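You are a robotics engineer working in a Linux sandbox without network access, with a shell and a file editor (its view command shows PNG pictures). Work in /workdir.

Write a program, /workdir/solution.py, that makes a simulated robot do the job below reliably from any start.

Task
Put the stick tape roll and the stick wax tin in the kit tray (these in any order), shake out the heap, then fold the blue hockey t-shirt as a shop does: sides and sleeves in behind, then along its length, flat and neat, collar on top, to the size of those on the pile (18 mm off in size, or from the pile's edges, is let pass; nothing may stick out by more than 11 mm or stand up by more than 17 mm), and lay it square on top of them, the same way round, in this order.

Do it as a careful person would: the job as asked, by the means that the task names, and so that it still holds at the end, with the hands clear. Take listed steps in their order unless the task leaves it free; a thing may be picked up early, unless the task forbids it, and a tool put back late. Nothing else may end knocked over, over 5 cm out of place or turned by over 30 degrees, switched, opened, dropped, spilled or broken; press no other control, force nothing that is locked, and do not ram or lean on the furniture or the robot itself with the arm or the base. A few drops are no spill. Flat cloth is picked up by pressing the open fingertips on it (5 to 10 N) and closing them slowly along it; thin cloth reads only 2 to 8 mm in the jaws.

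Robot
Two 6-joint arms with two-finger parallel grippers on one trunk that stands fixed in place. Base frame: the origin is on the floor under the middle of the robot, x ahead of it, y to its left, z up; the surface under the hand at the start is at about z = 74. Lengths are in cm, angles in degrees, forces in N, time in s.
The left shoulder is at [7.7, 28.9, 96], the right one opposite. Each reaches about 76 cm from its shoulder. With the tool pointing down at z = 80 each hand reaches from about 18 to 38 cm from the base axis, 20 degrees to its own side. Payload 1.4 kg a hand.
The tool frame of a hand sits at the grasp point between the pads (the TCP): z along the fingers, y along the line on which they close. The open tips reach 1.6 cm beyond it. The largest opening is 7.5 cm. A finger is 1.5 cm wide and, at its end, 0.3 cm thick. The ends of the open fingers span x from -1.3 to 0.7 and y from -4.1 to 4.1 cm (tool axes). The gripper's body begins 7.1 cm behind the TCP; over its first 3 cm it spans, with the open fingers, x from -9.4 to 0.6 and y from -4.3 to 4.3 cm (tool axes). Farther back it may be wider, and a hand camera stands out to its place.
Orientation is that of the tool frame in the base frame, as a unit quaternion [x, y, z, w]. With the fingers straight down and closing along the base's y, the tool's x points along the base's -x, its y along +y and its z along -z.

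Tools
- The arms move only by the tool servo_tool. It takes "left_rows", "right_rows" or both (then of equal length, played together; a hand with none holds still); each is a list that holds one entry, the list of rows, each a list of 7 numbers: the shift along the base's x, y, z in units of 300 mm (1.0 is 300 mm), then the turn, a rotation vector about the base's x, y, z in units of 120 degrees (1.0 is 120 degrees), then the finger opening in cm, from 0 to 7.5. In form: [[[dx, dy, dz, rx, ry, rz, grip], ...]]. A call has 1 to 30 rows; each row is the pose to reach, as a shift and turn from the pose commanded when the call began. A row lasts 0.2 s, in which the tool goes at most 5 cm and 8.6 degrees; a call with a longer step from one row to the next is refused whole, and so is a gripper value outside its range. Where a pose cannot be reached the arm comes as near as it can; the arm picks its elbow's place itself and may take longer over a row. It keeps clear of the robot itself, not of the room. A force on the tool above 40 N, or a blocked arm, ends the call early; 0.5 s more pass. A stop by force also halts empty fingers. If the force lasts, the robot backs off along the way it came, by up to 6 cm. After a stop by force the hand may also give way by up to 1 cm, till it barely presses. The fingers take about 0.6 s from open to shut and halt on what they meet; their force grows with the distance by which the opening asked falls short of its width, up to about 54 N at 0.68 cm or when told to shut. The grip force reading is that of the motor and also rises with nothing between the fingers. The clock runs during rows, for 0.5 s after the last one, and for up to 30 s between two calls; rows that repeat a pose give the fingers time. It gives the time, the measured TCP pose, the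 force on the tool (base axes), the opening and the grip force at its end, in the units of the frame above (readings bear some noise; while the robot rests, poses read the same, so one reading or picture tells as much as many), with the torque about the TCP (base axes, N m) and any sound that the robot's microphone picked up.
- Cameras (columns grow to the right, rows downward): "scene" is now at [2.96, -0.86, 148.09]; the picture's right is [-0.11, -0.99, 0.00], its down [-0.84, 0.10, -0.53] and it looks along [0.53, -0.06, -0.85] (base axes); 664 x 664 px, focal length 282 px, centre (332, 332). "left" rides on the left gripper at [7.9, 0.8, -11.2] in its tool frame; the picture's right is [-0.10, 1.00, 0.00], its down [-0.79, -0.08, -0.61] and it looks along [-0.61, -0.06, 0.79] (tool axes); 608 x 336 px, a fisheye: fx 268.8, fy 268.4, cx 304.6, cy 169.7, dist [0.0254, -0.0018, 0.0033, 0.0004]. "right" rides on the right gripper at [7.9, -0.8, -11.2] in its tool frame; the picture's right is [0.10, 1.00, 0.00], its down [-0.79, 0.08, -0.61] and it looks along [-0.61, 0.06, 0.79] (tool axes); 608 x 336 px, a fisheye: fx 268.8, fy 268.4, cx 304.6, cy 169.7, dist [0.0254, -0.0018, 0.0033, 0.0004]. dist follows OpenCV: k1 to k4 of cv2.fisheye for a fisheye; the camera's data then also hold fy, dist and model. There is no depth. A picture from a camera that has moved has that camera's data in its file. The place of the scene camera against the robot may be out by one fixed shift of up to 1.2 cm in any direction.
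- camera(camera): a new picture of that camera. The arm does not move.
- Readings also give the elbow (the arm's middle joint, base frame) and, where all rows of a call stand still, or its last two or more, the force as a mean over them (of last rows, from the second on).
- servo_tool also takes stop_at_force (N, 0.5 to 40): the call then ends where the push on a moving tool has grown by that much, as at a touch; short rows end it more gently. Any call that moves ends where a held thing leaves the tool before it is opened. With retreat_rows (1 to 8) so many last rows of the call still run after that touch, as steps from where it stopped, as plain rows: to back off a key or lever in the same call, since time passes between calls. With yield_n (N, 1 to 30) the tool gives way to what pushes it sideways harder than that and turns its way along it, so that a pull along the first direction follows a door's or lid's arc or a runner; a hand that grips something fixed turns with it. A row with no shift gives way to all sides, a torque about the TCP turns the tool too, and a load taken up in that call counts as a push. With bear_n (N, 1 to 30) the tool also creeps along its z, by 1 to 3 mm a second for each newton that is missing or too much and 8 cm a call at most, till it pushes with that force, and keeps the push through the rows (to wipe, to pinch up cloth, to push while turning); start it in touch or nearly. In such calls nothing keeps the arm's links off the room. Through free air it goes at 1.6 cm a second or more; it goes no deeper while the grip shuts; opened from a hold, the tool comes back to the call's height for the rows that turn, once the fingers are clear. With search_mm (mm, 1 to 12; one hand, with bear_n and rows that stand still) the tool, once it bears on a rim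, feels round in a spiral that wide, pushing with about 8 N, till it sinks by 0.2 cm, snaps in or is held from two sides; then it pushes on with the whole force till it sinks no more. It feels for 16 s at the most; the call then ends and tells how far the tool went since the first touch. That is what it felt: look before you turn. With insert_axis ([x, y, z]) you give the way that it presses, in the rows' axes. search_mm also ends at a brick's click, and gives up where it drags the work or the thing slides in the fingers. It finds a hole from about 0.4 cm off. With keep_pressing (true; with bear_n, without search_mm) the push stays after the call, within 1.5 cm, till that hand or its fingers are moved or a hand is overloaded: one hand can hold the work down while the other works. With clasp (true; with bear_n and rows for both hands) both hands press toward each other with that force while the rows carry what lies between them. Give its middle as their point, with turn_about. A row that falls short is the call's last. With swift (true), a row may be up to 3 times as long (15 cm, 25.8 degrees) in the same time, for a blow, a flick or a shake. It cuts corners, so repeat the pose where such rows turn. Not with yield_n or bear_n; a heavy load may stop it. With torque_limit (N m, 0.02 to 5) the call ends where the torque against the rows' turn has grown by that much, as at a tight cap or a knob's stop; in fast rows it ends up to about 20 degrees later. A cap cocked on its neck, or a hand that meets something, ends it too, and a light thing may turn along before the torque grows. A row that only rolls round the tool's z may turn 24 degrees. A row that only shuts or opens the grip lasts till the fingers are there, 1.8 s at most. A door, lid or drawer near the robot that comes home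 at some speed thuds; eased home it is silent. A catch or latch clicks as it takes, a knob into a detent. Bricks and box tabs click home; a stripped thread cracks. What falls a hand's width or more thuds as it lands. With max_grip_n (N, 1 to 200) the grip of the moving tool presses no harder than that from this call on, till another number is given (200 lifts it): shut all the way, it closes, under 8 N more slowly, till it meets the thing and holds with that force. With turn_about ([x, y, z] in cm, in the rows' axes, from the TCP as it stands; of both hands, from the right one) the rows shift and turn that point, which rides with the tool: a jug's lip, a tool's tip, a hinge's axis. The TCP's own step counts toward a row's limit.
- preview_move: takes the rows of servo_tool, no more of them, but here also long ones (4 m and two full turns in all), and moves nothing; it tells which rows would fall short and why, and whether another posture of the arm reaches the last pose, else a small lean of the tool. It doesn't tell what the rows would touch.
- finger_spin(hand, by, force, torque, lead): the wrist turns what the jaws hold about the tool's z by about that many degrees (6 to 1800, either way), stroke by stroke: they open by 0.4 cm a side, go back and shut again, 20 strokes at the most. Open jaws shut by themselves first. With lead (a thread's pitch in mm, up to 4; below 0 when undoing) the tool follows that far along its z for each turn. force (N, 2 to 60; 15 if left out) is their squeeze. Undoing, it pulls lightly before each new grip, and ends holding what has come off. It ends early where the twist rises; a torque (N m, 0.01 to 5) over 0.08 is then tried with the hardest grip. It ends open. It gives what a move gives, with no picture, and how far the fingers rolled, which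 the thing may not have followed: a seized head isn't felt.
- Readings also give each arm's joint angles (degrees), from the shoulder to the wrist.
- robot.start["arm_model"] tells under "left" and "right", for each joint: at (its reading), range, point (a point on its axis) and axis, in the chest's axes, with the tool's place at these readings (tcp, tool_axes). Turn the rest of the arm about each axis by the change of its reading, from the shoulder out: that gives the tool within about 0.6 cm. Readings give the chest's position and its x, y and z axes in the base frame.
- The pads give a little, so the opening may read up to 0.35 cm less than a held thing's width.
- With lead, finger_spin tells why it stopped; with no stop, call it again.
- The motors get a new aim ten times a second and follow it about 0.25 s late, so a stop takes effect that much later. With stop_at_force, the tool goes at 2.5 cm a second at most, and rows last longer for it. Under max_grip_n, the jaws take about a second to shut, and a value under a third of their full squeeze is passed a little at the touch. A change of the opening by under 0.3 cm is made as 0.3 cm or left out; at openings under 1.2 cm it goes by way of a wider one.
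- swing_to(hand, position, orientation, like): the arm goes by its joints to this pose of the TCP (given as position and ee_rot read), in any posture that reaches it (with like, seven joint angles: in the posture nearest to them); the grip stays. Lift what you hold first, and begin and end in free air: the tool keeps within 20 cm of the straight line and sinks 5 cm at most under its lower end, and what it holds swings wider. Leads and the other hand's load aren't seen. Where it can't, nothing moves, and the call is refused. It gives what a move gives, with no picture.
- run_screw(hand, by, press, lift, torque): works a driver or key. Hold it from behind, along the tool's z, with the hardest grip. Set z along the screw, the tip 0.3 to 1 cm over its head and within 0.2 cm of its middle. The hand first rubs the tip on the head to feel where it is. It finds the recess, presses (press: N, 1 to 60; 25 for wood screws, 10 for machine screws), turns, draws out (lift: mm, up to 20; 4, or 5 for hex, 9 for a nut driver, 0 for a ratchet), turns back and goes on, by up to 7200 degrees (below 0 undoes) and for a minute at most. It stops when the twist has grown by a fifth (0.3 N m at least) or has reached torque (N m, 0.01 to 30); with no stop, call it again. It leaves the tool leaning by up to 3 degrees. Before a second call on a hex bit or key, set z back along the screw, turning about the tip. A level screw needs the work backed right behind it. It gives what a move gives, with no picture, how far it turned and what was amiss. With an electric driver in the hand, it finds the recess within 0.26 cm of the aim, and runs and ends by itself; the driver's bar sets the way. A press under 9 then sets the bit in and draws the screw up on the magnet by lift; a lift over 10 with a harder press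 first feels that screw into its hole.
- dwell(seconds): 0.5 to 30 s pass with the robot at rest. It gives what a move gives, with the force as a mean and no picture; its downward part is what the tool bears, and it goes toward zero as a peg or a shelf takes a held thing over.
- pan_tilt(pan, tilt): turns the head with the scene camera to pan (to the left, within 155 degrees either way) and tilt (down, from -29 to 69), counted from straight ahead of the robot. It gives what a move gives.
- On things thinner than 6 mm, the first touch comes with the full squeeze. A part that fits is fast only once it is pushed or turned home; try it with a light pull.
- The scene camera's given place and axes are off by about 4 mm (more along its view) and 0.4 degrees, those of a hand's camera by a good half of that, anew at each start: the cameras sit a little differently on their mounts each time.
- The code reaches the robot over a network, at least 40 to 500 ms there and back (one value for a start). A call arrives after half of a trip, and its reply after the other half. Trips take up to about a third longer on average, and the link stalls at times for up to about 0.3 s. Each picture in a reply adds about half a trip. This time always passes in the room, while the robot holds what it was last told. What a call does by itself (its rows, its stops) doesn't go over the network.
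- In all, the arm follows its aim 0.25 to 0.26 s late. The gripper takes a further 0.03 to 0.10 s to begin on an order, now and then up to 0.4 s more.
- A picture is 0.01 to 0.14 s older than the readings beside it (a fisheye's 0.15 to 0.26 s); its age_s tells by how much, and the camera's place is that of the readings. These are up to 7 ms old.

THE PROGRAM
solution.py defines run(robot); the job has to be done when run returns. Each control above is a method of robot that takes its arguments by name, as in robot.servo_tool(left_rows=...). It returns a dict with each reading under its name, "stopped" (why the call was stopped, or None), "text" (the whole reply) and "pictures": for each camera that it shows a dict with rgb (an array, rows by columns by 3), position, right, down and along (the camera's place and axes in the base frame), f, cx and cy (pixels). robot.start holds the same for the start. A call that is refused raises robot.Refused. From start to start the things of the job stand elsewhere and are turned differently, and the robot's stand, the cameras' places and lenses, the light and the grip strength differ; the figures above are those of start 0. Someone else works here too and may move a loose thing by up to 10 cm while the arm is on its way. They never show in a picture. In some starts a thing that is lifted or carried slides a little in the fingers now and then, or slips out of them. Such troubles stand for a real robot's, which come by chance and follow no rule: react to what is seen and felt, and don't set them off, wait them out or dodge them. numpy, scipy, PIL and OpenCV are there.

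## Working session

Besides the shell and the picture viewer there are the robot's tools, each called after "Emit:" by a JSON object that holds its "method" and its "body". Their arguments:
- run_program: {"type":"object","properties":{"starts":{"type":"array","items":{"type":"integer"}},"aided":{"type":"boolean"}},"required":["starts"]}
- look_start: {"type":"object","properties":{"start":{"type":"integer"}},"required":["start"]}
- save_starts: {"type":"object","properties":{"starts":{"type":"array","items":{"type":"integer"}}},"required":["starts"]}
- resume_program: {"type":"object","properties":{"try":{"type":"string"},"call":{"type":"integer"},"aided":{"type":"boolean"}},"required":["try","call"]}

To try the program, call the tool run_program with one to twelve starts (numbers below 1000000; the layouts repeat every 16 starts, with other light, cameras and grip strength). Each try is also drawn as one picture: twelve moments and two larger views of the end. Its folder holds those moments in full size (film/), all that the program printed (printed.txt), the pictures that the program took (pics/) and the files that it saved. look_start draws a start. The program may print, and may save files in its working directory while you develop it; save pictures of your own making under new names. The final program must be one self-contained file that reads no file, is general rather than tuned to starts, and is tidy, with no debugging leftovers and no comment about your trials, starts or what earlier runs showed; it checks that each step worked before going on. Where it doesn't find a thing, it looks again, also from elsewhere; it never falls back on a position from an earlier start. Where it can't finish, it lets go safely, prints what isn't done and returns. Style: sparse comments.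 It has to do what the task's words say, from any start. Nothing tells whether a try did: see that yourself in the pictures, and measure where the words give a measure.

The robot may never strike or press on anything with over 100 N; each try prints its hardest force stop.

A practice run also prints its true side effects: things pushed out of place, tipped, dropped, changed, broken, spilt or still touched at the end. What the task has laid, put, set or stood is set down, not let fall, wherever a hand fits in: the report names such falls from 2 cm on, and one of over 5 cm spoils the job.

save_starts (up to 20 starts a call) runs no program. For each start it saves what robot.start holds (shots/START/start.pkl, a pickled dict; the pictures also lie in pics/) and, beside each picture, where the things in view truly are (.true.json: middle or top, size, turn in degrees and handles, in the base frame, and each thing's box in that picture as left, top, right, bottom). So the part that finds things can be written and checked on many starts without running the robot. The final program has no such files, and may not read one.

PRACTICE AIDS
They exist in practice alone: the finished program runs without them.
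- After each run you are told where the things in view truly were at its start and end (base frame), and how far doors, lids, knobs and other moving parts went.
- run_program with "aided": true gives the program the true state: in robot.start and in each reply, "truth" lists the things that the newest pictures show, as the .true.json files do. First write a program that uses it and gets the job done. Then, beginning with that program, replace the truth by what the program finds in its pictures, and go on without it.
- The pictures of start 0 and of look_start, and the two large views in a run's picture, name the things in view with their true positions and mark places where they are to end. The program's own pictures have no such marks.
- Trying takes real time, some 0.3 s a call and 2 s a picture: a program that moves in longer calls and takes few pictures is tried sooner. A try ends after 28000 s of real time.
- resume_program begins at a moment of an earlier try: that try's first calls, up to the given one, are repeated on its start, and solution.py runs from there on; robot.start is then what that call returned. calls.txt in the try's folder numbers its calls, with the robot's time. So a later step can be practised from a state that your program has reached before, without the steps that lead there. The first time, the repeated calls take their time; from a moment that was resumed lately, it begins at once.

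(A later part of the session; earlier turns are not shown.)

```bash
cd /workdir; python3 - <<E
import pickle, numpy as np
for i in range(16):
    s=pickle.load(open(f'shots/{i}/start.pkl','rb'))
    p=s['pictures']['scene']
    print(i,s['left_position'],s['left_ee_rot'],s['right_position'],s['right_ee_rot'],s['head pan, tilt'],p['position'],p['f'],p['rgb'].shape,s['chest position'],s['pictures']['left']['f'],s['pictures']['left']['rgb'].shape)
    print('   ',s['arm_model']['left']['point'][0],s['arm_model']['right']['point'][0], list(s.keys()) if i==1 else '')
E
```

```text
0 [31.37, 11.5, 98.44] [0.004, 1.0, -0.005, 0.002] [31.01, -12.83, 99.77] [-0.003, 1.0, 0.0, 0.004] [-6.5, 57.8] [  2.96  -0.86 148.09] 282.1 (664, 664, 3) [-0.0, -0.01, 96.02] 268.8 (336, 608, 3)
    [6.0, 30.0, -4.09] [6.0, -30.0, -4.09] 
1 [34.99, 48.89, 95.08] [-0.005, 1.0, 0.004, 0.001] [33.05, -21.67, 95.25] [-0.003, 1.0, 0.003, 0.002] [-21.8, 67.8] [  1.17  -2.31 146.89] 275.6 (664, 664, 3) [0.0, 0.01, 95.99] 268.8 (336, 608, 3)
    [6.0, 30.0, -4.09] [6.0, -30.0, -4.09] ['stopped', 'text', 'clock', 'left_position', 'left_ee_rot', 'left_ft_force', 'left_moment', 'left_width', 'left_grasp_force', 'left_joint angles', 'left_elbow', 'right_position', 'right_ee_rot', 'right_ft_force', 'right_moment', 'right_width', 'right_grasp_force', 'right_joint angles', 'right_elbow', 'chest position', 'chest axes', 'head pan, tilt', 'pictures', 'arm_model']
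2 [29.65, 15.48, 102.42] [0.005, 1.0, -0.004, 0.003] [25.96, -8.42, 99.76] [-0.004, 1.0, 0.005, 0.0] [-9.1, 64.3] [  2.05  -1.07 147.29] 295.7 (664, 664, 3) [0.01, -0.04, 96.01] 268.8 (336, 608, 3)
    [6.0, 30.0, -4.09] [6.0, -30.0, -4.09] 
3 [30.64, 13.33, 100.74] [0.004, 1.0, -0.005, 0.002] [31.64, -10.67, 95.32] [-0.004, 1.0, 0.005, 0.002] [-16.9, 61.9] [  2.16  -2.05 147.57] 291.5 (664, 664, 3) [-0.0, 0.01, 96.0] 268.8 (336, 608, 3)
    [6.0, 30.0, -4.09] [6.0, -30.0, -4.09] 
4 [24.14, 48.34, 100.75] [-0.004, 1.0, 0.004, -0.001] [31.56, -10.86, 95.3] [-0.005, 1.0, 0.005, 0.002] [-8.9, 68.8] [  1.39  -0.93 146.78] 265.2 (664, 664, 3) [-0.02, -0.0, 96.02] 268.8 (336, 608, 3)
    [6.0, 30.0, -4.09] [6.0, -30.0, -4.09] 
5 [29.39, 41.08, 95.1] [-0.004, 1.0, 0.002, -0.005] [28.59, -17.28, 101.35] [-0.004, 1.0, 0.003, 0.001] [-9.4, 62.5] [  2.28  -1.15 147.49] 263.9 (664, 664, 3) [0.0, -0.02, 96.0] 268.8 (336, 608, 3)
    [6.0, 30.0, -4.09] [6.0, -30.0, -4.09] 
6 [28.02, 42.78, 98.09] [-0.004, 1.0, 0.002, -0.007] [34.24, -19.72, 95.25] [-0.004, 1.0, 0.003, 0.003] [-14.5, 52.0] [  3.46  -2.09 148.91] 309.9 (664, 664, 3) [-0.0, -0.02, 96.0] 268.8 (336, 608, 3)
    [6.0, 30.0, -4.09] [6.0, -30.0, -4.09] 
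7 [27.79, 18.61, 101.78] [0.004, 1.0, -0.003, 0.003] [27.0, -5.06, 95.28] [-0.005, 1.0, 0.002, 0.004] [-4.6, 62.4] [  2.38  -0.56 147.51] 284.8 (664, 664, 3) [0.0, -0.01, 95.99] 268.8 (336, 608, 3)
    [6.0, 30.0, -4.09] [6.0, -30.0, -4.09] 
8 [34.3, 50.53, 95.25] [-0.005, 1.0, 0.003, 0.002] [34.84, -18.62, 95.27] [-0.003, 1.0, 0.004, 0.002] [-2.9, 52.8] [  3.62  -0.42 148.79] 309.5 (664, 664, 3) [0.0, 0.01, 96.02] 268.8 (336, 608, 3)
    [6.0, 30.0, -4.09] [6.0, -30.0, -4.09] 
9 [33.56, 21.21, 95.19] [0.005, 1.0, 0.004, 0.004] [36.1, -16.19, 95.28] [-0.004, 1.0, 0.004, 0.002] [-10.3, 63.4] [  2.15  -1.23 147.39] 302.7 (664, 664, 3) [-0.02, 0.0, 96.0] 268.8 (336, 608, 3)
    [6.0, 30.0, -4.09] [6.0, -30.0, -4.09] 
10 [26.67, 5.9, 97.79] [0.006, 1.0, -0.005, 0.0] [28.32, -17.74, 101.92] [-0.004, 1.0, 0.004, 0.001] [-4.3, 61.2] [  2.55  -0.53 147.66] 262.6 (664, 664, 3) [-0.0, 0.01, 95.99] 268.8 (336, 608, 3)
    [6.0, 30.0, -4.09] [6.0, -30.0, -4.09] 
11 [33.16, 51.93, 95.27] [-0.004, 1.0, 0.006, 0.001] [34.6, -19.01, 95.27] [-0.004, 1.0, 0.005, 0.002] [-23.1, 66.9] [  1.24  -2.48 146.98] 254.8 (664, 664, 3) [0.0, -0.0, 95.99] 268.8 (336, 608, 3)
    [6.0, 30.0, -4.09] [6.0, -30.0, -4.09] 
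12 [25.22, 46.94, 97.24] [-0.005, 1.0, 0.002, -0.004] [32.26, -8.91, 95.28] [-0.004, 1.0, 0.001, 0.003] [-9.8, 62.8] [  2.25  -1.17 147.46] 273.7 (664, 664, 3) [0.01, 0.01, 96.0] 268.8 (336, 608, 3)
    [6.0, 30.0, -4.09] [6.0, -30.0, -4.09] 
13 [31.01, 12.52, 98.61] [0.004, 1.0, -0.005, 0.003] [34.1, -20.0, 95.26] [-0.004, 1.0, 0.004, 0.003] [1.2, 55.0] [  3.37   0.16 148.47] 278.4 (664, 664, 3) [-0.0, 0.0, 96.0] 268.8 (336, 608, 3)
    [6.0, 30.0, -4.09] [6.0, -30.0, -4.09] 
14 [27.26, 3.22, 95.24] [0.005, 1.0, -0.001, 0.004] [28.87, -26.95, 101.95] [-0.004, 1.0, 0.004, 0.003] [-18.4, 59.4] [  2.43  -2.34 147.88] 249.8 (664, 664, 3) [0.01, -0.0, 95.99] 268.8 (336, 608, 3)
    [6.0, 30.0, -4.09] [6.0, -30.0, -4.09] 
15 [30.02, 38.96, 97.8] [-0.004, 1.0, 0.003, -0.005] [33.87, -27.58, 95.26] [-0.004, 1.0, 0.003, 0.003] [-26.7, 63.3] [  1.53  -3.08 147.4 ] 300.5 (664, 664, 3) [0.03, 0.0, 96.01] 268.8 (336, 608, 3)
    [6.0, 30.0, -4.09] [6.0, -30.0, -4.09] 
```

View /workdir/runs/002_start1/pics/000_scene.png

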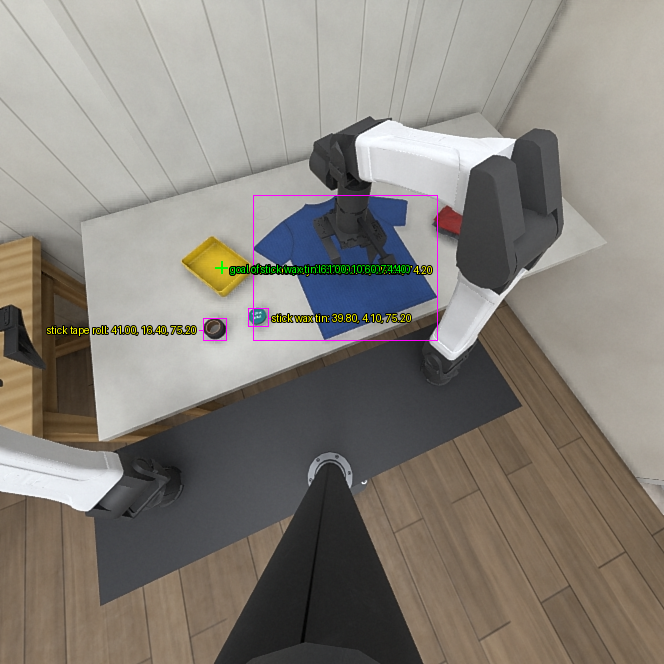

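View /workdir/runs/002_start1/pics/000_right.png

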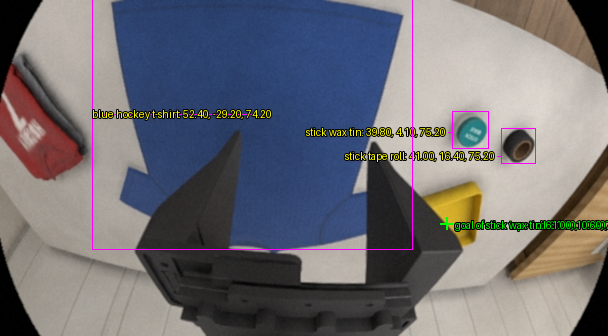

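```bash
mkdir -p /workdir/dev; cd /workdir; cat > dev/e1.py <<'E'
import time, os, pickle
import numpy as np
from scipy.spatial.transform import Rotation as Rot

def run(robot):
    print(os.getcwd(), os.listdir('.'))
    print([m for m in dir(robot) if not m.startswith('_')])
    s = robot.start
    print(s.get('truth'))
    t=time.time()
    def line(d, n, g=7.5):
        return [[[d[0]/30*(i+1)/n, d[1]/30*(i+1)/n, d[2]/30*(i+1)/n,0,0,0,g] for i in range(n)]]
    lp=np.array(s['left_position']); rp=np.array(s['right_position'])
    r = robot.servo_tool(left_rows=line(np.array([15,55,100])-lp,12), right_rows=line(np.array([40,-62,102])-rp,12))
    print(time.time()-t); t=time.time()
    print(r['text']); print(r.keys(), r['pictures'].keys())
    r = robot.camera(camera='right')
    print(time.time()-t); t=time.time()
    print(r['text'])
    r = robot.pan_tilt(pan=-25, tilt=55)
    print(time.time()-t); t=time.time()
    print(r['text'], r['pictures'].keys())
    r = robot.servo_tool(right_rows=line(np.array([5,-55,100])-np.array([40,-62,102]),12))
    print(time.time()-t); t=time.time()
    print(r['text'], r['pictures'].keys())
    r = robot.camera(camera='scene')
    print(time.time()-t); t=time.time()
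    r = robot.preview_move(right_rows=line(np.array([70,-30,76])-np.array([5,-55,100]),12))
    print(r['text'], r.keys())
    r = robot.dwell(seconds=5)
    print(time.time()-t); t=time.time()
    print(r['text'])
E
cp dev/e1.py solution.py
```

```text
(no output)
```

Emit:
{"method": "run_program", "body": {"starts": [1], "aided": true}}

```text
start 1: the program ran to its end; ended at 14 s after 7 calls; force stops 0; side effects: none; picture: runs/003_start1/film.png
truly, at the start (base frame, cm): stick tape roll middle [41.0, 16.4, 75.2], turned -103.0 degrees; tray top [61.0, 10.6, 74.4], turned -61.0 degrees; stick wax tin middle [39.8, 4.1, 75.2], turned -100.0 degrees; blue hockey t-shirt middle [52.4, -29.2, 74.2], its own corners (two of the hem, then the upper outer ends) [[26.3, -47.3, 74.2], [26.5, -10.8, 74.3], [65.2, -1.9, 74.3], [64.9, -56.7, 74.3]], the middle of its top edge [74.8, -29.4, 74.2], 100% lying open
truly, at the end (base frame, cm): stick tape roll middle [41.0, 16.4, 75.2], turned -103.0 degrees; tray top [61.0, 10.6, 74.4], turned -61.0 degrees; stick wax tin middle [39.8, 4.1, 75.2], turned -100.0 degrees; blue hockey t-shirt middle [52.4, -29.2, 74.2], its own corners (two of the hem, then the upper outer ends) [[26.3, -47.3, 74.2], [26.5, -10.8, 74.3], [65.2, -1.9, 74.3], [64.9, -56.7, 74.3]], the middle of its top edge [74.8, -29.4, 74.2], 100% lying open
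e: [1.4, 0.7, 0.6]
left_moment: [0.03, 0.0, 0.05]
left_width: 7.5
left_grasp_force: 0.1
left_joint angles: [-52.2, 5.6, 0.0, 96.8, 76.9, 90.6, -51.1]
left_elbow: [8.8, 33.61, 122.3]
right_position: [37.48, -48.69, 99.74]
right_ee_rot: [0.001, 1.0, -0.001, 0.003]
right_ft_force: [-2.3, 1.1, -1.7]
right_moment: [0.0, 0.02, -0.05]
right_width: 7.5
right_grasp_force: 0.1
right_joint angles: [-27.6, 31.1, 0.0, 60.8, 87.8, 89.9, -27.5]
right_elbow: [19.9, -37.19, 118.59]
chest position: [0.0, 0.01, 95.99]
chest axes: [[1.0, 0.0, 0.0], [0.0, 1.0, 0.0], [0.0, 0.0, 1.0]]
head pan, tilt: [-24.9, 55.1] dict_keys([])
3.6889586448669434
clock: 7.6
left_position: [19.87, 53.75, 98.86]
left_ee_rot: [-0.011, 1.0, 0.007, 0.0]
left_ft_force: [0.6, 1.3, 0.4]
left_moment: [-0.01, -0.02, 0.01]
left_width: 7.5
left_grasp_force: 0.0
left_joint angles: [-52.2, 5.6, 0.0, 96.9, 76.9, 90.5, -51.1]
left_elbow: [8.8, 33.61, 122.3]
right_position: [2.62, -41.47, 97.74]
right_ee_rot: [0.017, 1.0, -0.001, 0.001]
right_ft_force: [0.7, -0.2, 0.6]
right_moment: [-0.03, 0.0, 0.04]
right_width: 7.5
right_grasp_force: 0.1
right_joint angles: [-85.1, -35.3, 0.0, 129.4, 85.8, 89.9, -83.1]
right_elbow: [4.89, -16.8, 117.59]
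right joints allow a turn about the tool's z of: [230.0, -10.0]
chest position: [0.0, 0.01, 95.99]
chest axes: [[1.0, 0.0, 0.0], [0.0, 1.0, 0.0], [0.0, 0.0, 1.0]]
head pan, tilt: [-24.9, 55.1] dict_keys([])
2.093729019165039
right hand would fall short: row 1, 2, 3, 4, 5, 6, 7, 8, 9, 10, 11, 12 (row 1: the arm would meet the robot's body; short by 4.5 cm and 0.0 degrees; no clear posture reaches the last pose from here) dict_keys(['stopped', 'text', 'right hand would fall short', 'truth', 'pictures'])
7.827471733093262
clock: 14.0
left_position: [19.88, 53.75, 98.84]
left_ee_rot: [-0.01, 1.0, 0.007, 0.0]
left_ft_force: [0.5, 0.7, 0.0]
left_mean force: [0.91, 1.06, 0.18]
left_moment: [0.01, -0.02, 0.04]
left_width: 7.5
left_grasp_force: 0.1
left_joint angles: [-52.2, 5.5, 0.0, 96.9, 76.9, 90.5, -51.1]
left_elbow: [8.8, 33.61, 122.3]
right_position: [2.55, -41.57, 97.72]
right_ee_rot: [0.001, 1.0, 0.0, 0.001]
right_ft_force: [-0.4, -0.2, 0.2]
right_mean force: [0.16, -0.35, 0.6]
right_moment: [-0.04, 0.0, -0.03]
right_width: 7.5
right_grasp_force: 0.0
right_joint angles: [-85.4, -35.3, 0.0, 129.5, 85.9, 89.9, -85.3]
right_elbow: [4.91, -16.78, 117.51]
chest position: [0.0, 0.01, 95.99]
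chest axes: [[1.0, 0.0, 0.0], [0.0, 1.0, 0.0], [0.0, 0.0, 1.0]]
head pan, tilt: [-24.9, 55.1]
```

```bash
cd /workdir; ls -R runs | head -60
```

```text
runs:
002_start1
003_start1

runs/002_start1:
pics

runs/002_start1/pics:
000_left.json
000_left.png
000_right.json
000_right.png
000_scene.json
000_scene.png

runs/003_start1:
calls.txt
film
film.png
pics
printed.txt
solution.py

runs/003_start1/film:
00_0s.png
01_0s.png
02_8s.png
03_8s.png
04_8s.png
05_8s.png
06_8s.png
07_14s.png
08_14s.png
09_14s.png
10_14s.png
11_14s.png

runs/003_start1/pics:
000_left.json
000_left.png
000_right.json
000_right.png
000_scene.json
000_scene.png
002_right.json
002_right.png
006_scene.json
006_scene.png
```

```bash
cd /workdir; cat runs/003_start1/calls.txt | cut -c1-300; head -75 runs/003_start1/printed.txt | cut -c1-600
```

```text
1 2.5 s servo_tool
2 2.8 s camera
3 4.4 s pan_tilt
4 7.6 s servo_tool
5 7.9 s camera
6 8.3 s preview_move
7 14.0 s dwell
/workdir/runs/003_start1 ['.link', 'solution.py', 'printed.txt', 'pics']
['Refused', 'start']
[{'name': 'stick tape roll', 'centre': [41.0, 16.4, 75.2], 'size': [5.7, 5.7, 2.5], 'yaw': -103.0, 'tilt': 0, 'foot_top_z': [74.0, 76.5]}, {'name': 'tray', 'top': [61.0, 10.6, 74.4], 'size': [12.4, 17.4], 'yaw': -61.0}, {'name': 'stick wax tin', 'centre': [39.8, 4.1, 75.2], 'size': [5.0, 5.0, 2.5], 'yaw': -100.0, 'tilt': 0, 'foot_top_z': [74.0, 76.5]}, {'name': 'blue hockey t-shirt', 'centre': [52.4, -29.2, 74.2], 'corners': [[26.3, -47.3, 74.2], [64.9, -56.7, 74.3], [65.2, -1.9, 74.3], [26.5, -10.8, 74.3]], 'top_z': 74.7, 'own_corners': [[26.3, -47.3, 74.2], [26.5, -10.8, 74.3], [65.2, -1.9, 
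3.203507900238037
clock: 2.5
left_position: [19.92, 53.8, 98.85]
left_ee_rot: [-0.015, 1.0, 0.009, 0.0]
left_ft_force: [1.3, 1.9, 0.4]
left_moment: [0.01, -0.06, 0.0]
left_width: 7.5
left_grasp_force: 0.0
left_joint angles: [-52.2, 5.6, 0.0, 96.8, 76.8, 90.6, -50.6]
left_elbow: [8.8, 33.61, 122.3]
right_position: [37.55, -48.71, 99.73]
right_ee_rot: [0.002, 1.0, -0.002, 0.004]
right_ft_force: [-2.3, 1.0, -1.7]
right_moment: [-0.04, -0.03, 0.01]
right_width: 7.5
right_grasp_force: 0.2
right_joint angles: [-27.6, 31.1, 0.0, 60.8, 87.6, 89.9, -27.3]
right_elbow: [19.8, -37.19, 118.59]
right hand out of reach, approached as far as the arm can: row 9 (row 9: joint 4 at its end (1 is at the shoulder); short by 3.6 cm and 0.0 degrees)
left joints allow a turn about the tool's z of: [60.0, -180.0]
right joints allow a turn about the tool's z of: [20.0, -90.0]
chest position: [0.0, 0.01, 95.99]
chest axes: [[1.0, 0.0, 0.0], [0.0, 1.0, 0.0], [0.0, 0.0, 1.0]]
head pan, tilt: [-21.8, 67.8]
dict_keys(['stopped', 'text', 'clock', 'left_position', 'left_ee_rot', 'left_ft_force', 'left_moment', 'left_width', 'left_grasp_force', 'left_joint angles', 'left_elbow', 'right_position', 'right_ee_rot', 'right_ft_force', 'right_moment', 'right_width', 'right_grasp_force', 'right_joint angles', 'right_elbow', 'right hand out of reach, approached as far as the arm can', "left joints allow a turn about the tool's z of", "right joints allow a turn about the tool's z of", 'chest position', 'chest axes', 'head pan, tilt', 'truth', 'pictures']) dict_keys([])
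1.717534065246582
taken
1.6079413890838623
clock: 4.4
left_position: [19.88, 53.78, 98.86]
left_ee_rot: [-0.011, 1.0, 0.008, 0.0]
left_ft_force: [1.4, 0.7, 0.6]
left_moment: [0.03, 0.0, 0.05]
left_width: 7.5
left_grasp_force: 0.1
left_joint angles: [-52.2, 5.6, 0.0, 96.8, 76.9, 90.6, -51.1]
left_elbow: [8.8, 33.61, 122.3]
right_position: [37.48, -48.69, 99.74]
right_ee_rot: [0.001, 1.0, -0.001, 0.003]
right_ft_force: [-2.3, 1.1, -1.7]
right_moment: [0.0, 0.02, -0.05]
right_width: 7.5
right_grasp_force: 0.1
right_joint angles: [-27.6, 31.1, 0.0, 60.8, 87.8, 89.9, -27.5]
right_elbow: [19.9, -37.19, 118.59]
chest position: [0.0, 0.01, 95.99]
chest axes: [[1.0, 0.0, 0.0], [0.0, 1.0, 0.0], [0.0, 0.0, 1.0]]
head pan, tilt: [-24.9, 55.1] dict_keys([])
3.6889586448669434
clock: 7.6
left_position: [19.87, 53.75, 98.86]
left_ee_rot: [-0.011, 1.0, 0.007, 0.0]
left_ft_force: [0.6, 1.3, 0.4]
left_moment: [-0.01, -0.02, 0.01]
left_width: 7.5
left_grasp_force: 0.0
left_joint angles: [-52.2, 5.6, 0.0, 96.9, 76.9, 90.5, -51.1]
left_elbow: [8.8, 33.61, 122.3]
right_position: [2.62, -41.47, 97.74]
right_ee_rot: [0.017, 1.0, -0.001, 0.001]
right_ft_force: [0.7, -0.2, 0.6]
right_moment: [-0.03, 0.0, 0.04]
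right_width: 7.5
right_grasp_force: 0.1
right_joint angles: [-85.1, -35.3, 0.0, 129.4, 85.8, 89.9, -83.1]
right_elbow: [4.89, -16.8, 117.59]
right joints allow a turn about the tool's z of: [230.0, -10.0]
chest position: [0.0, 0.01, 95.99]
chest axes: [[1.0, 0.0, 0.0], [0.0, 1.0, 0.0], [0.0, 0.0, 1.0]]
head pan, tilt: [-24.9, 55.1] dict_keys([])
2.093729019165039
right hand would fall short: row 1, 2, 3, 4, 5, 6, 7, 8, 9, 10, 11, 12 (row 1: the arm would meet the robot's body; short by 4.5 cm and 0.0 degrees; no clear posture reaches the last pose from here) dict_keys(['stopped', 'text', 'right hand would fall short', 'truth', 'pictures'])
```

View /workdir/runs/003_start1/film.png

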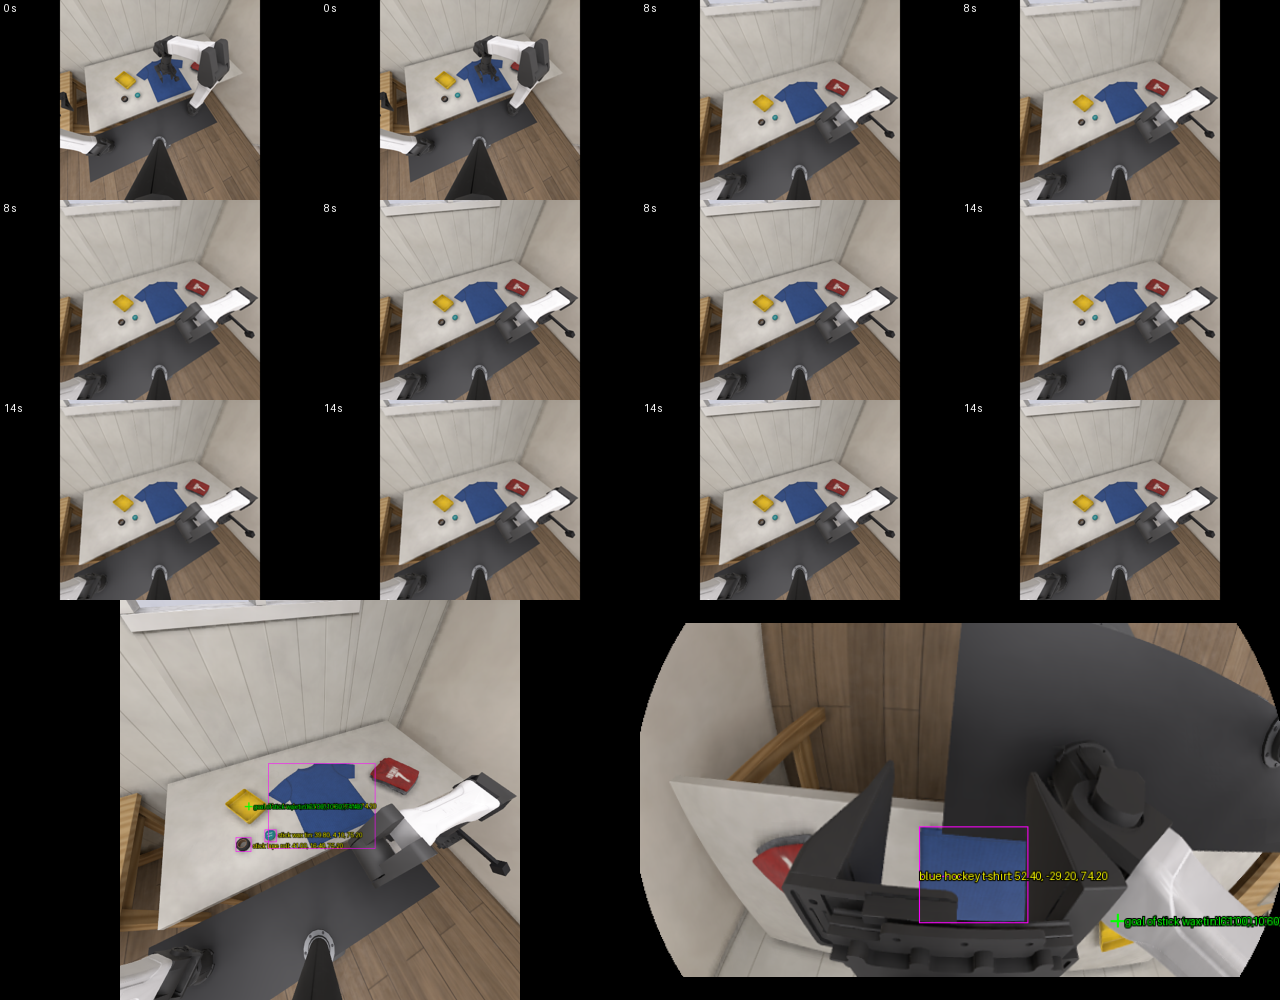

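View /workdir/runs/003_start1/pics/002_right.png

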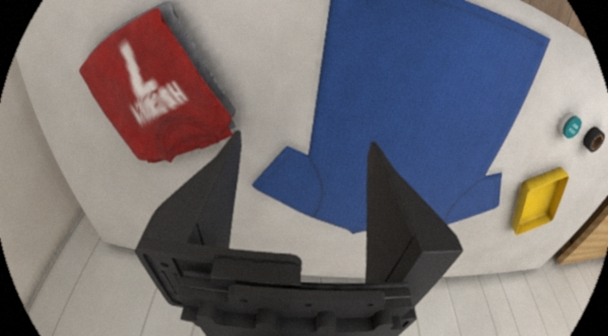

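View /workdir/runs/003_start1/pics/006_scene.png

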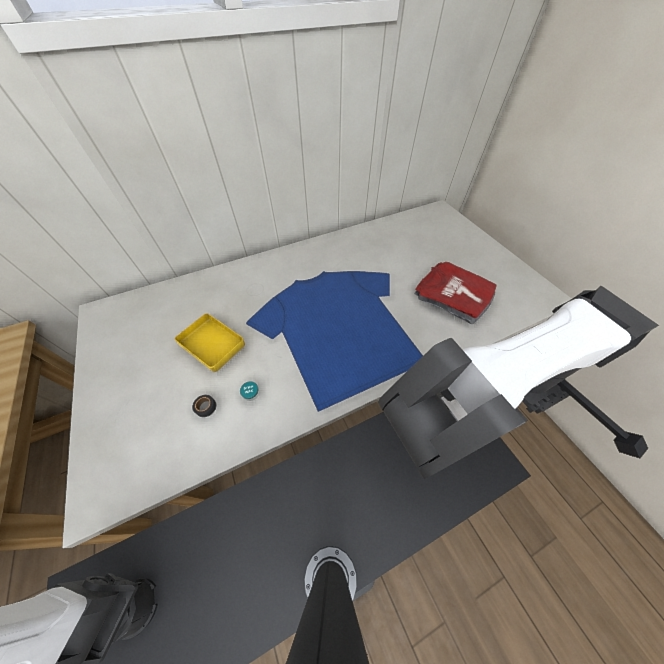

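```bash
cd /workdir; cat > dev/lib.py <<'E'
import math
import time
import numpy as np
import cv2
from scipy.spatial.transform import Rotation as Rot

SIDE = {'left': 1, 'right': -1}
TABLE = 74.0
DOWN = np.diag([-1.0, 1.0, -1.0])
LIMITS = np.array([[-148, 173], [-88, 118], [2, 175], [-88, 88], [2, 178], [-118, 118]], float)


def unit(v):
    v = np.asarray(v, float)
    return v / max(np.linalg.norm(v), 1e-9)


def rot(axis, deg):
    return Rot.from_rotvec(unit(axis) * math.radians(deg)).as_matrix()


def heading(v):
    return math.degrees(math.atan2(v[1], v[0]))


def dirv(deg):
    return np.array([math.cos(math.radians(deg)), math.sin(math.radians(deg))])


def wrap(a, period=360.0):
    return (a + period / 2) % period - period / 2


def xyz(p, z):
    return np.array([p[0], p[1], z], float)


def tool(yaw, pitch=0.0, roll=0.0):
    """Fingers down, facing yaw; pitch leans the tips forward, roll leans them to the left."""
    return rot([0, 0, 1], yaw) @ rot([0, 1, 0], -pitch) @ rot([1, 0, 0], roll) @ DOWN


def base_of(hand):
    return np.array([6.0, 30.0 * SIDE[hand]])


def ik(hand, p, R):
    w6 = np.asarray(p, float) - 4.4 * R[:, 0] - 16.7 * R[:, 2]
    v = w6[:2] - base_of(hand)
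    phi = math.atan2(v[1], v[0])
    u = np.array([math.cos(phi), math.sin(phi), 0.0])
    n = np.array([-u[1], u[0], 0.0])
    z = R[:, 2]
    side = float(np.clip(z @ n, -1, 1))
    d = unit(z - side * n)
    pitch = math.degrees(math.atan2(d @ u, d[2])) % 360
    if pitch > 300:
        pitch -= 360
    w5 = w6 - 7.35 * d
    r, h = (w5[:2] - base_of(hand)) @ u[:2] - 2.0, w5[2] - 96.0
    dist = math.hypot(r, h)
    c = (dist ** 2 - 26.4 ** 2 - 25.22 ** 2) / (2 * 26.4 * 25.22)
    bend = math.acos(np.clip(c, -1, 1))
    q2 = math.degrees(math.atan2(r, h) - math.atan2(25.22 * math.sin(bend), 26.4 + 25.22 * math.cos(bend)))
    q4 = math.degrees(bend) + 13.76
    x0 = np.cross(n, d)
    roll = math.degrees(math.atan2(np.cross(x0, R[:, 0]) @ z, x0 @ R[:, 0]))
    q = np.array([math.degrees(phi), q2, q4, pitch - q2 - q4, 90 + math.degrees(math.asin(side)), roll])
    return q, 51.62 - dist


def margin(hand, p, R):
    """Room left to the nearest joint limit, in degrees (a centimetre of stretch counts as four)."""
    q, slack = ik(hand, p, R)
    return min(4 * slack, 110 - abs(q[0]), float(np.min(np.minimum(q - LIMITS[:, 0], LIMITS[:, 1] - q)[1:])))


def project(pic, P):
    d = np.asarray(P, float) - pic['position']
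    x, y, z = d @ pic['right'], d @ pic['down'], d @ pic['along']
    if pic.get('model') == 'fisheye':
        r = np.maximum(np.hypot(x, y), 1e-9)
        t = np.arctan2(r, z)
        k = pic['dist']
        td = t * (1 + k[0] * t ** 2 + k[1] * t ** 4 + k[2] * t ** 6 + k[3] * t ** 8)
        return np.stack([pic['cx'] + pic['f'] * td * x / r, pic['cy'] + pic['fy'] * td * y / r], -1)
    z = np.maximum(z, 1e-3)
    return np.stack([pic['cx'] + pic['f'] * x / z, pic['cy'] + pic['f'] * y / z], -1)


def rays(pic, uv):
    uv = np.asarray(uv, float)
    x = (uv[..., 0] - pic['cx']) / pic['f']
    y = (uv[..., 1] - pic['cy']) / pic.get('fy', pic['f'])
    z = np.ones_like(x)
    if pic.get('model') == 'fisheye':
        td = np.maximum(np.hypot(x, y), 1e-9)
        t, k = td.copy(), pic['dist']
        for _ in range(8):
            t = td / (1 + k[0] * t ** 2 + k[1] * t ** 4 + k[2] * t ** 6 + k[3] * t ** 8)
        x, y, z = x / td * np.sin(t), y / td * np.sin(t), np.cos(t)
    d = x[..., None] * pic['right'] + y[..., None] * pic['down'] + z[..., None] * pic['along']
    return d / np.linalg.norm(d, axis=-1, keepdims=True)


def on_plane(pic, uv, z):
    d = rays(pic, uv)
    return pic['position'] + d * ((z - pic['position'][2]) / d[..., 2])[..., None]


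def plan_view(pic, z=TABLE, box=(10, 100, -105, 55), res=0.2):
    xs = np.arange(box[1], box[0], -res)
    ys = np.arange(box[3], box[2], -res)
    P = np.stack(np.broadcast_arrays(xs[:, None], ys[None, :], np.float64(z)), -1)
    uv = project(pic, P).astype(np.float32) - 0.5
    return cv2.remap(pic['rgb'], uv[..., 0], uv[..., 1], cv2.INTER_CUBIC)


class Arms:
    def __init__(self, robot):
        self.robot = robot
        self.last = robot.start
        self.cmd = {h: self.pose(h) for h in SIDE}
        self.grip = {h: (7.5 if self.last[h + '_width'] > 7.2 else (0.0 if self.last[h + '_grasp_force'] > 5 else self.last[h + '_width'])) for h in SIDE}

    def pose(self, hand):
        return np.array(self.last[hand + '_position'], float), Rot.from_quat(self.last[hand + '_ee_rot']).as_matrix()

    def pos(self, hand):
        return self.pose(hand)[0]

    def width(self, hand):
        return self.last[hand + '_width']

    def play(self, rows, **kw):
        """rows: hand -> list of (position, rotation, opening), all in the base frame."""
        n = max(len(r) for r in rows.values())
        rows = {h: r + [r[-1]] * (n - len(r)) for h, r in rows.items()}
        for i in range(0, n, 30):
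            args = {}
            for h, r in rows.items():
                p0, R0 = self.cmd[h]
                args[h + '_rows'] = [[[*map(float, (p - p0) / 30),
                                       *map(float, np.degrees(Rot.from_matrix(R @ R0.T).as_rotvec()) / 120),
                                       float(np.clip(g, 0, 7.5))] for p, R, g in r[i:i + 30]]]
            self.last = self.robot.servo_tool(**args, **kw)
            short = [k for k in self.last if 'out of reach' in k]
            if short or self.last['stopped']:
                print('   !', self.last['stopped'], [(k, self.last[k]) for k in short])
            for h, r in rows.items():
                p, R, self.grip[h] = r[i:i + 30][-1]
                self.cmd[h] = (np.array(p, float), R)
                if short or self.last['stopped']:
                    self.cmd[h] = self.pose(h)
                elif 'bear_n' in kw:
                    self.cmd[h] = (self.pos(h), R)
            if short or self.last['stopped']:
                return False
        return True

    def line(self, hand, p=None, R=None, grip=None, n=None, step=4.0, turn=8.0, start=None):
        p0, R0, g0 = start or (*self.cmd[hand], self.grip[hand])
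        p = p0 if p is None else np.asarray(p, float)
        R = R0 if R is None else R
        g = g0 if grip is None else grip
        rv = Rot.from_matrix(R @ R0.T).as_rotvec()
        n = max(n or 1, math.ceil(np.linalg.norm(p - p0) / step), math.ceil(np.degrees(np.linalg.norm(rv)) / turn))
        return [(p0 + (p - p0) * t, Rot.from_rotvec(rv * t).as_matrix() @ R0, g0 + (g - g0) * t) for t in np.arange(1, n + 1) / n]

    def move(self, hand, p=None, R=None, grip=None, n=None, step=4.0, **kw):
        return self.play({hand: self.line(hand, p, R, grip, n, step)}, **kw)

    def arc(self, hand, p, R, grip=None, start=None):
        """Rows that swing round the arm's base, by way of its joint angles."""
        p0, R0, g0 = start or (*self.cmd[hand], self.grip[hand])
        g = g0 if grip is None else grip
        qa, qb = ik(hand, p0, R0)[0], ik(hand, p, R)[0]
        ea, eb = p0 - fk(hand, qa)[0], p - fk(hand, qb)[0]
        for n in range(1, 90):
            rows, prev, ok = [], (p0, R0), True
            for t in np.arange(1, n + 1) / n:
                pp, RR = fk(hand, qa + (qb - qa) * t)
                pp = pp + ea * (1 - t) + eb * t
                pp[2] = max(pp[2], min(p0[2], p[2]))
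                if np.linalg.norm(pp - prev[0]) > 4.7 or np.degrees(Rot.from_matrix(RR @ prev[1].T).magnitude()) > 8.2:
                    ok = False
                    break
                rows.append((pp, RR, g0 + (g - g0) * t))
                prev = (pp, RR)
            if ok:
                return rows

    def park_pose(self, hand):
        a = 85 * SIDE[hand]
        return xyz(base_of(hand) + 28 * dirv(a), 98), tool(a)

    def park(self, *hands):
        return self.play({h: self.arc(h, *self.park_pose(h)) for h in hands or SIDE})

    def picture(self, name):
        r = self.robot.camera(camera=name)
        self.truth = r.get('truth')
        return r['pictures'][name]


def fk(hand, q):
    u = xyz(dirv(q[0]), 0)
    n = np.array([-u[1], u[0], 0.0])
    up = np.array([0, 0, 1.0])

    def along(a):
        return math.sin(math.radians(a)) * u + math.cos(math.radians(a)) * up
    d = along(q[1] + q[2] + q[3])
    w6 = xyz(base_of(hand), 96) + 2 * u + 26.4 * along(q[1]) + 25.22 * along(q[1] + q[2] - 13.76) + 7.35 * d
    s = math.radians(q[4] - 90)
    z = math.cos(s) * d + math.sin(s) * n
    x = rot(z, q[5]) @ np.cross(n, d)
    return w6 + 16.7 * z + 4.4 * x, np.stack([x, np.cross(z, x), z], 1)
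E
cat > dev/e2.py <<'E'

def run(robot):
    A = Arms(robot)
    A.park()
    print(A.last['text'])
    A.last = robot.pan_tilt(pan=-22, tilt=55)
    A.picture('scene')
E
cat > dev/mk.sh <<'E'
#!/bin/bash
cd /workdir; cat dev/lib.py "$@" > solution.py; python3 -c "import ast;ast.parse(open('solution.py').read())"
E
chmod +x dev/mk.sh; dev/mk.sh dev/e2.py
cd dev; python3 - <<E
from lib import *
import pickle
for i in [0,1,5,10]:
    s=pickle.load(open(f'../shots/{i}/start.pkl','rb'))
    for h in SIDE:
        p=np.array(s[h+'_position']);R=Rot.from_quat(s[h+'_ee_rot']).as_matrix()
        q,sl=ik(h,p,R); print(h,q.round(1),s[h+'_joint angles'],(fk(h,q)[0]-p).round(3), np.abs(fk(h,q)[1]-R).max().round(4))
E
```

```text
left [-31.7  16.9  84.   78.6  89.6 -31.3] [31.7, 16.8, 0.0, 84.1, 78.5, 89.6, 31.2] [ 0. -0.  0.] 0.0
right [30.4 14.9 83.5 81.2 89.8 30.1] [30.5, 14.9, 0.0, 83.5, 81.1, 90.2, 30.0] [-0.  0.  0.] 0.0
left [29.4 24.7 80.9 74.  90.3 28.8] [-29.5, 24.7, 0.0, 81.1, 73.9, 90.4, -28.8] [-0. -0.  0.] 0.0
right [14.7 11.6 97.9 70.1 90.3 14.4] [14.7, 11.6, 0.0, 98.0, 70.1, 89.7, 14.4] [ 0. -0.  0.] 0.0
left [ 21.6   6.7 104.1  69.6  90.4  21.1] [-21.6, 6.8, 0.0, 104.1, 69.6, 90.4, -21.1] [ 0.  0. -0.] 0.0
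right [25.1  5.9 90.7 83.2 90.3 24.7] [25.1, 5.9, 0.0, 90.7, 83.1, 89.7, 24.7] [0. 0. 0.] 0.0
left [-43.7  16.3  86.3  77.   89.6 -43. ] [43.7, 16.2, 0.0, 86.4, 76.9, 89.6, 43.1] [ 0. -0.  0.] 0.0
right [24.5  5.1 90.3 84.3 90.4 24. ] [24.6, 5.1, 0.0, 90.3, 84.3, 89.7, 24.1] [ 0. -0.  0.] 0.0
```

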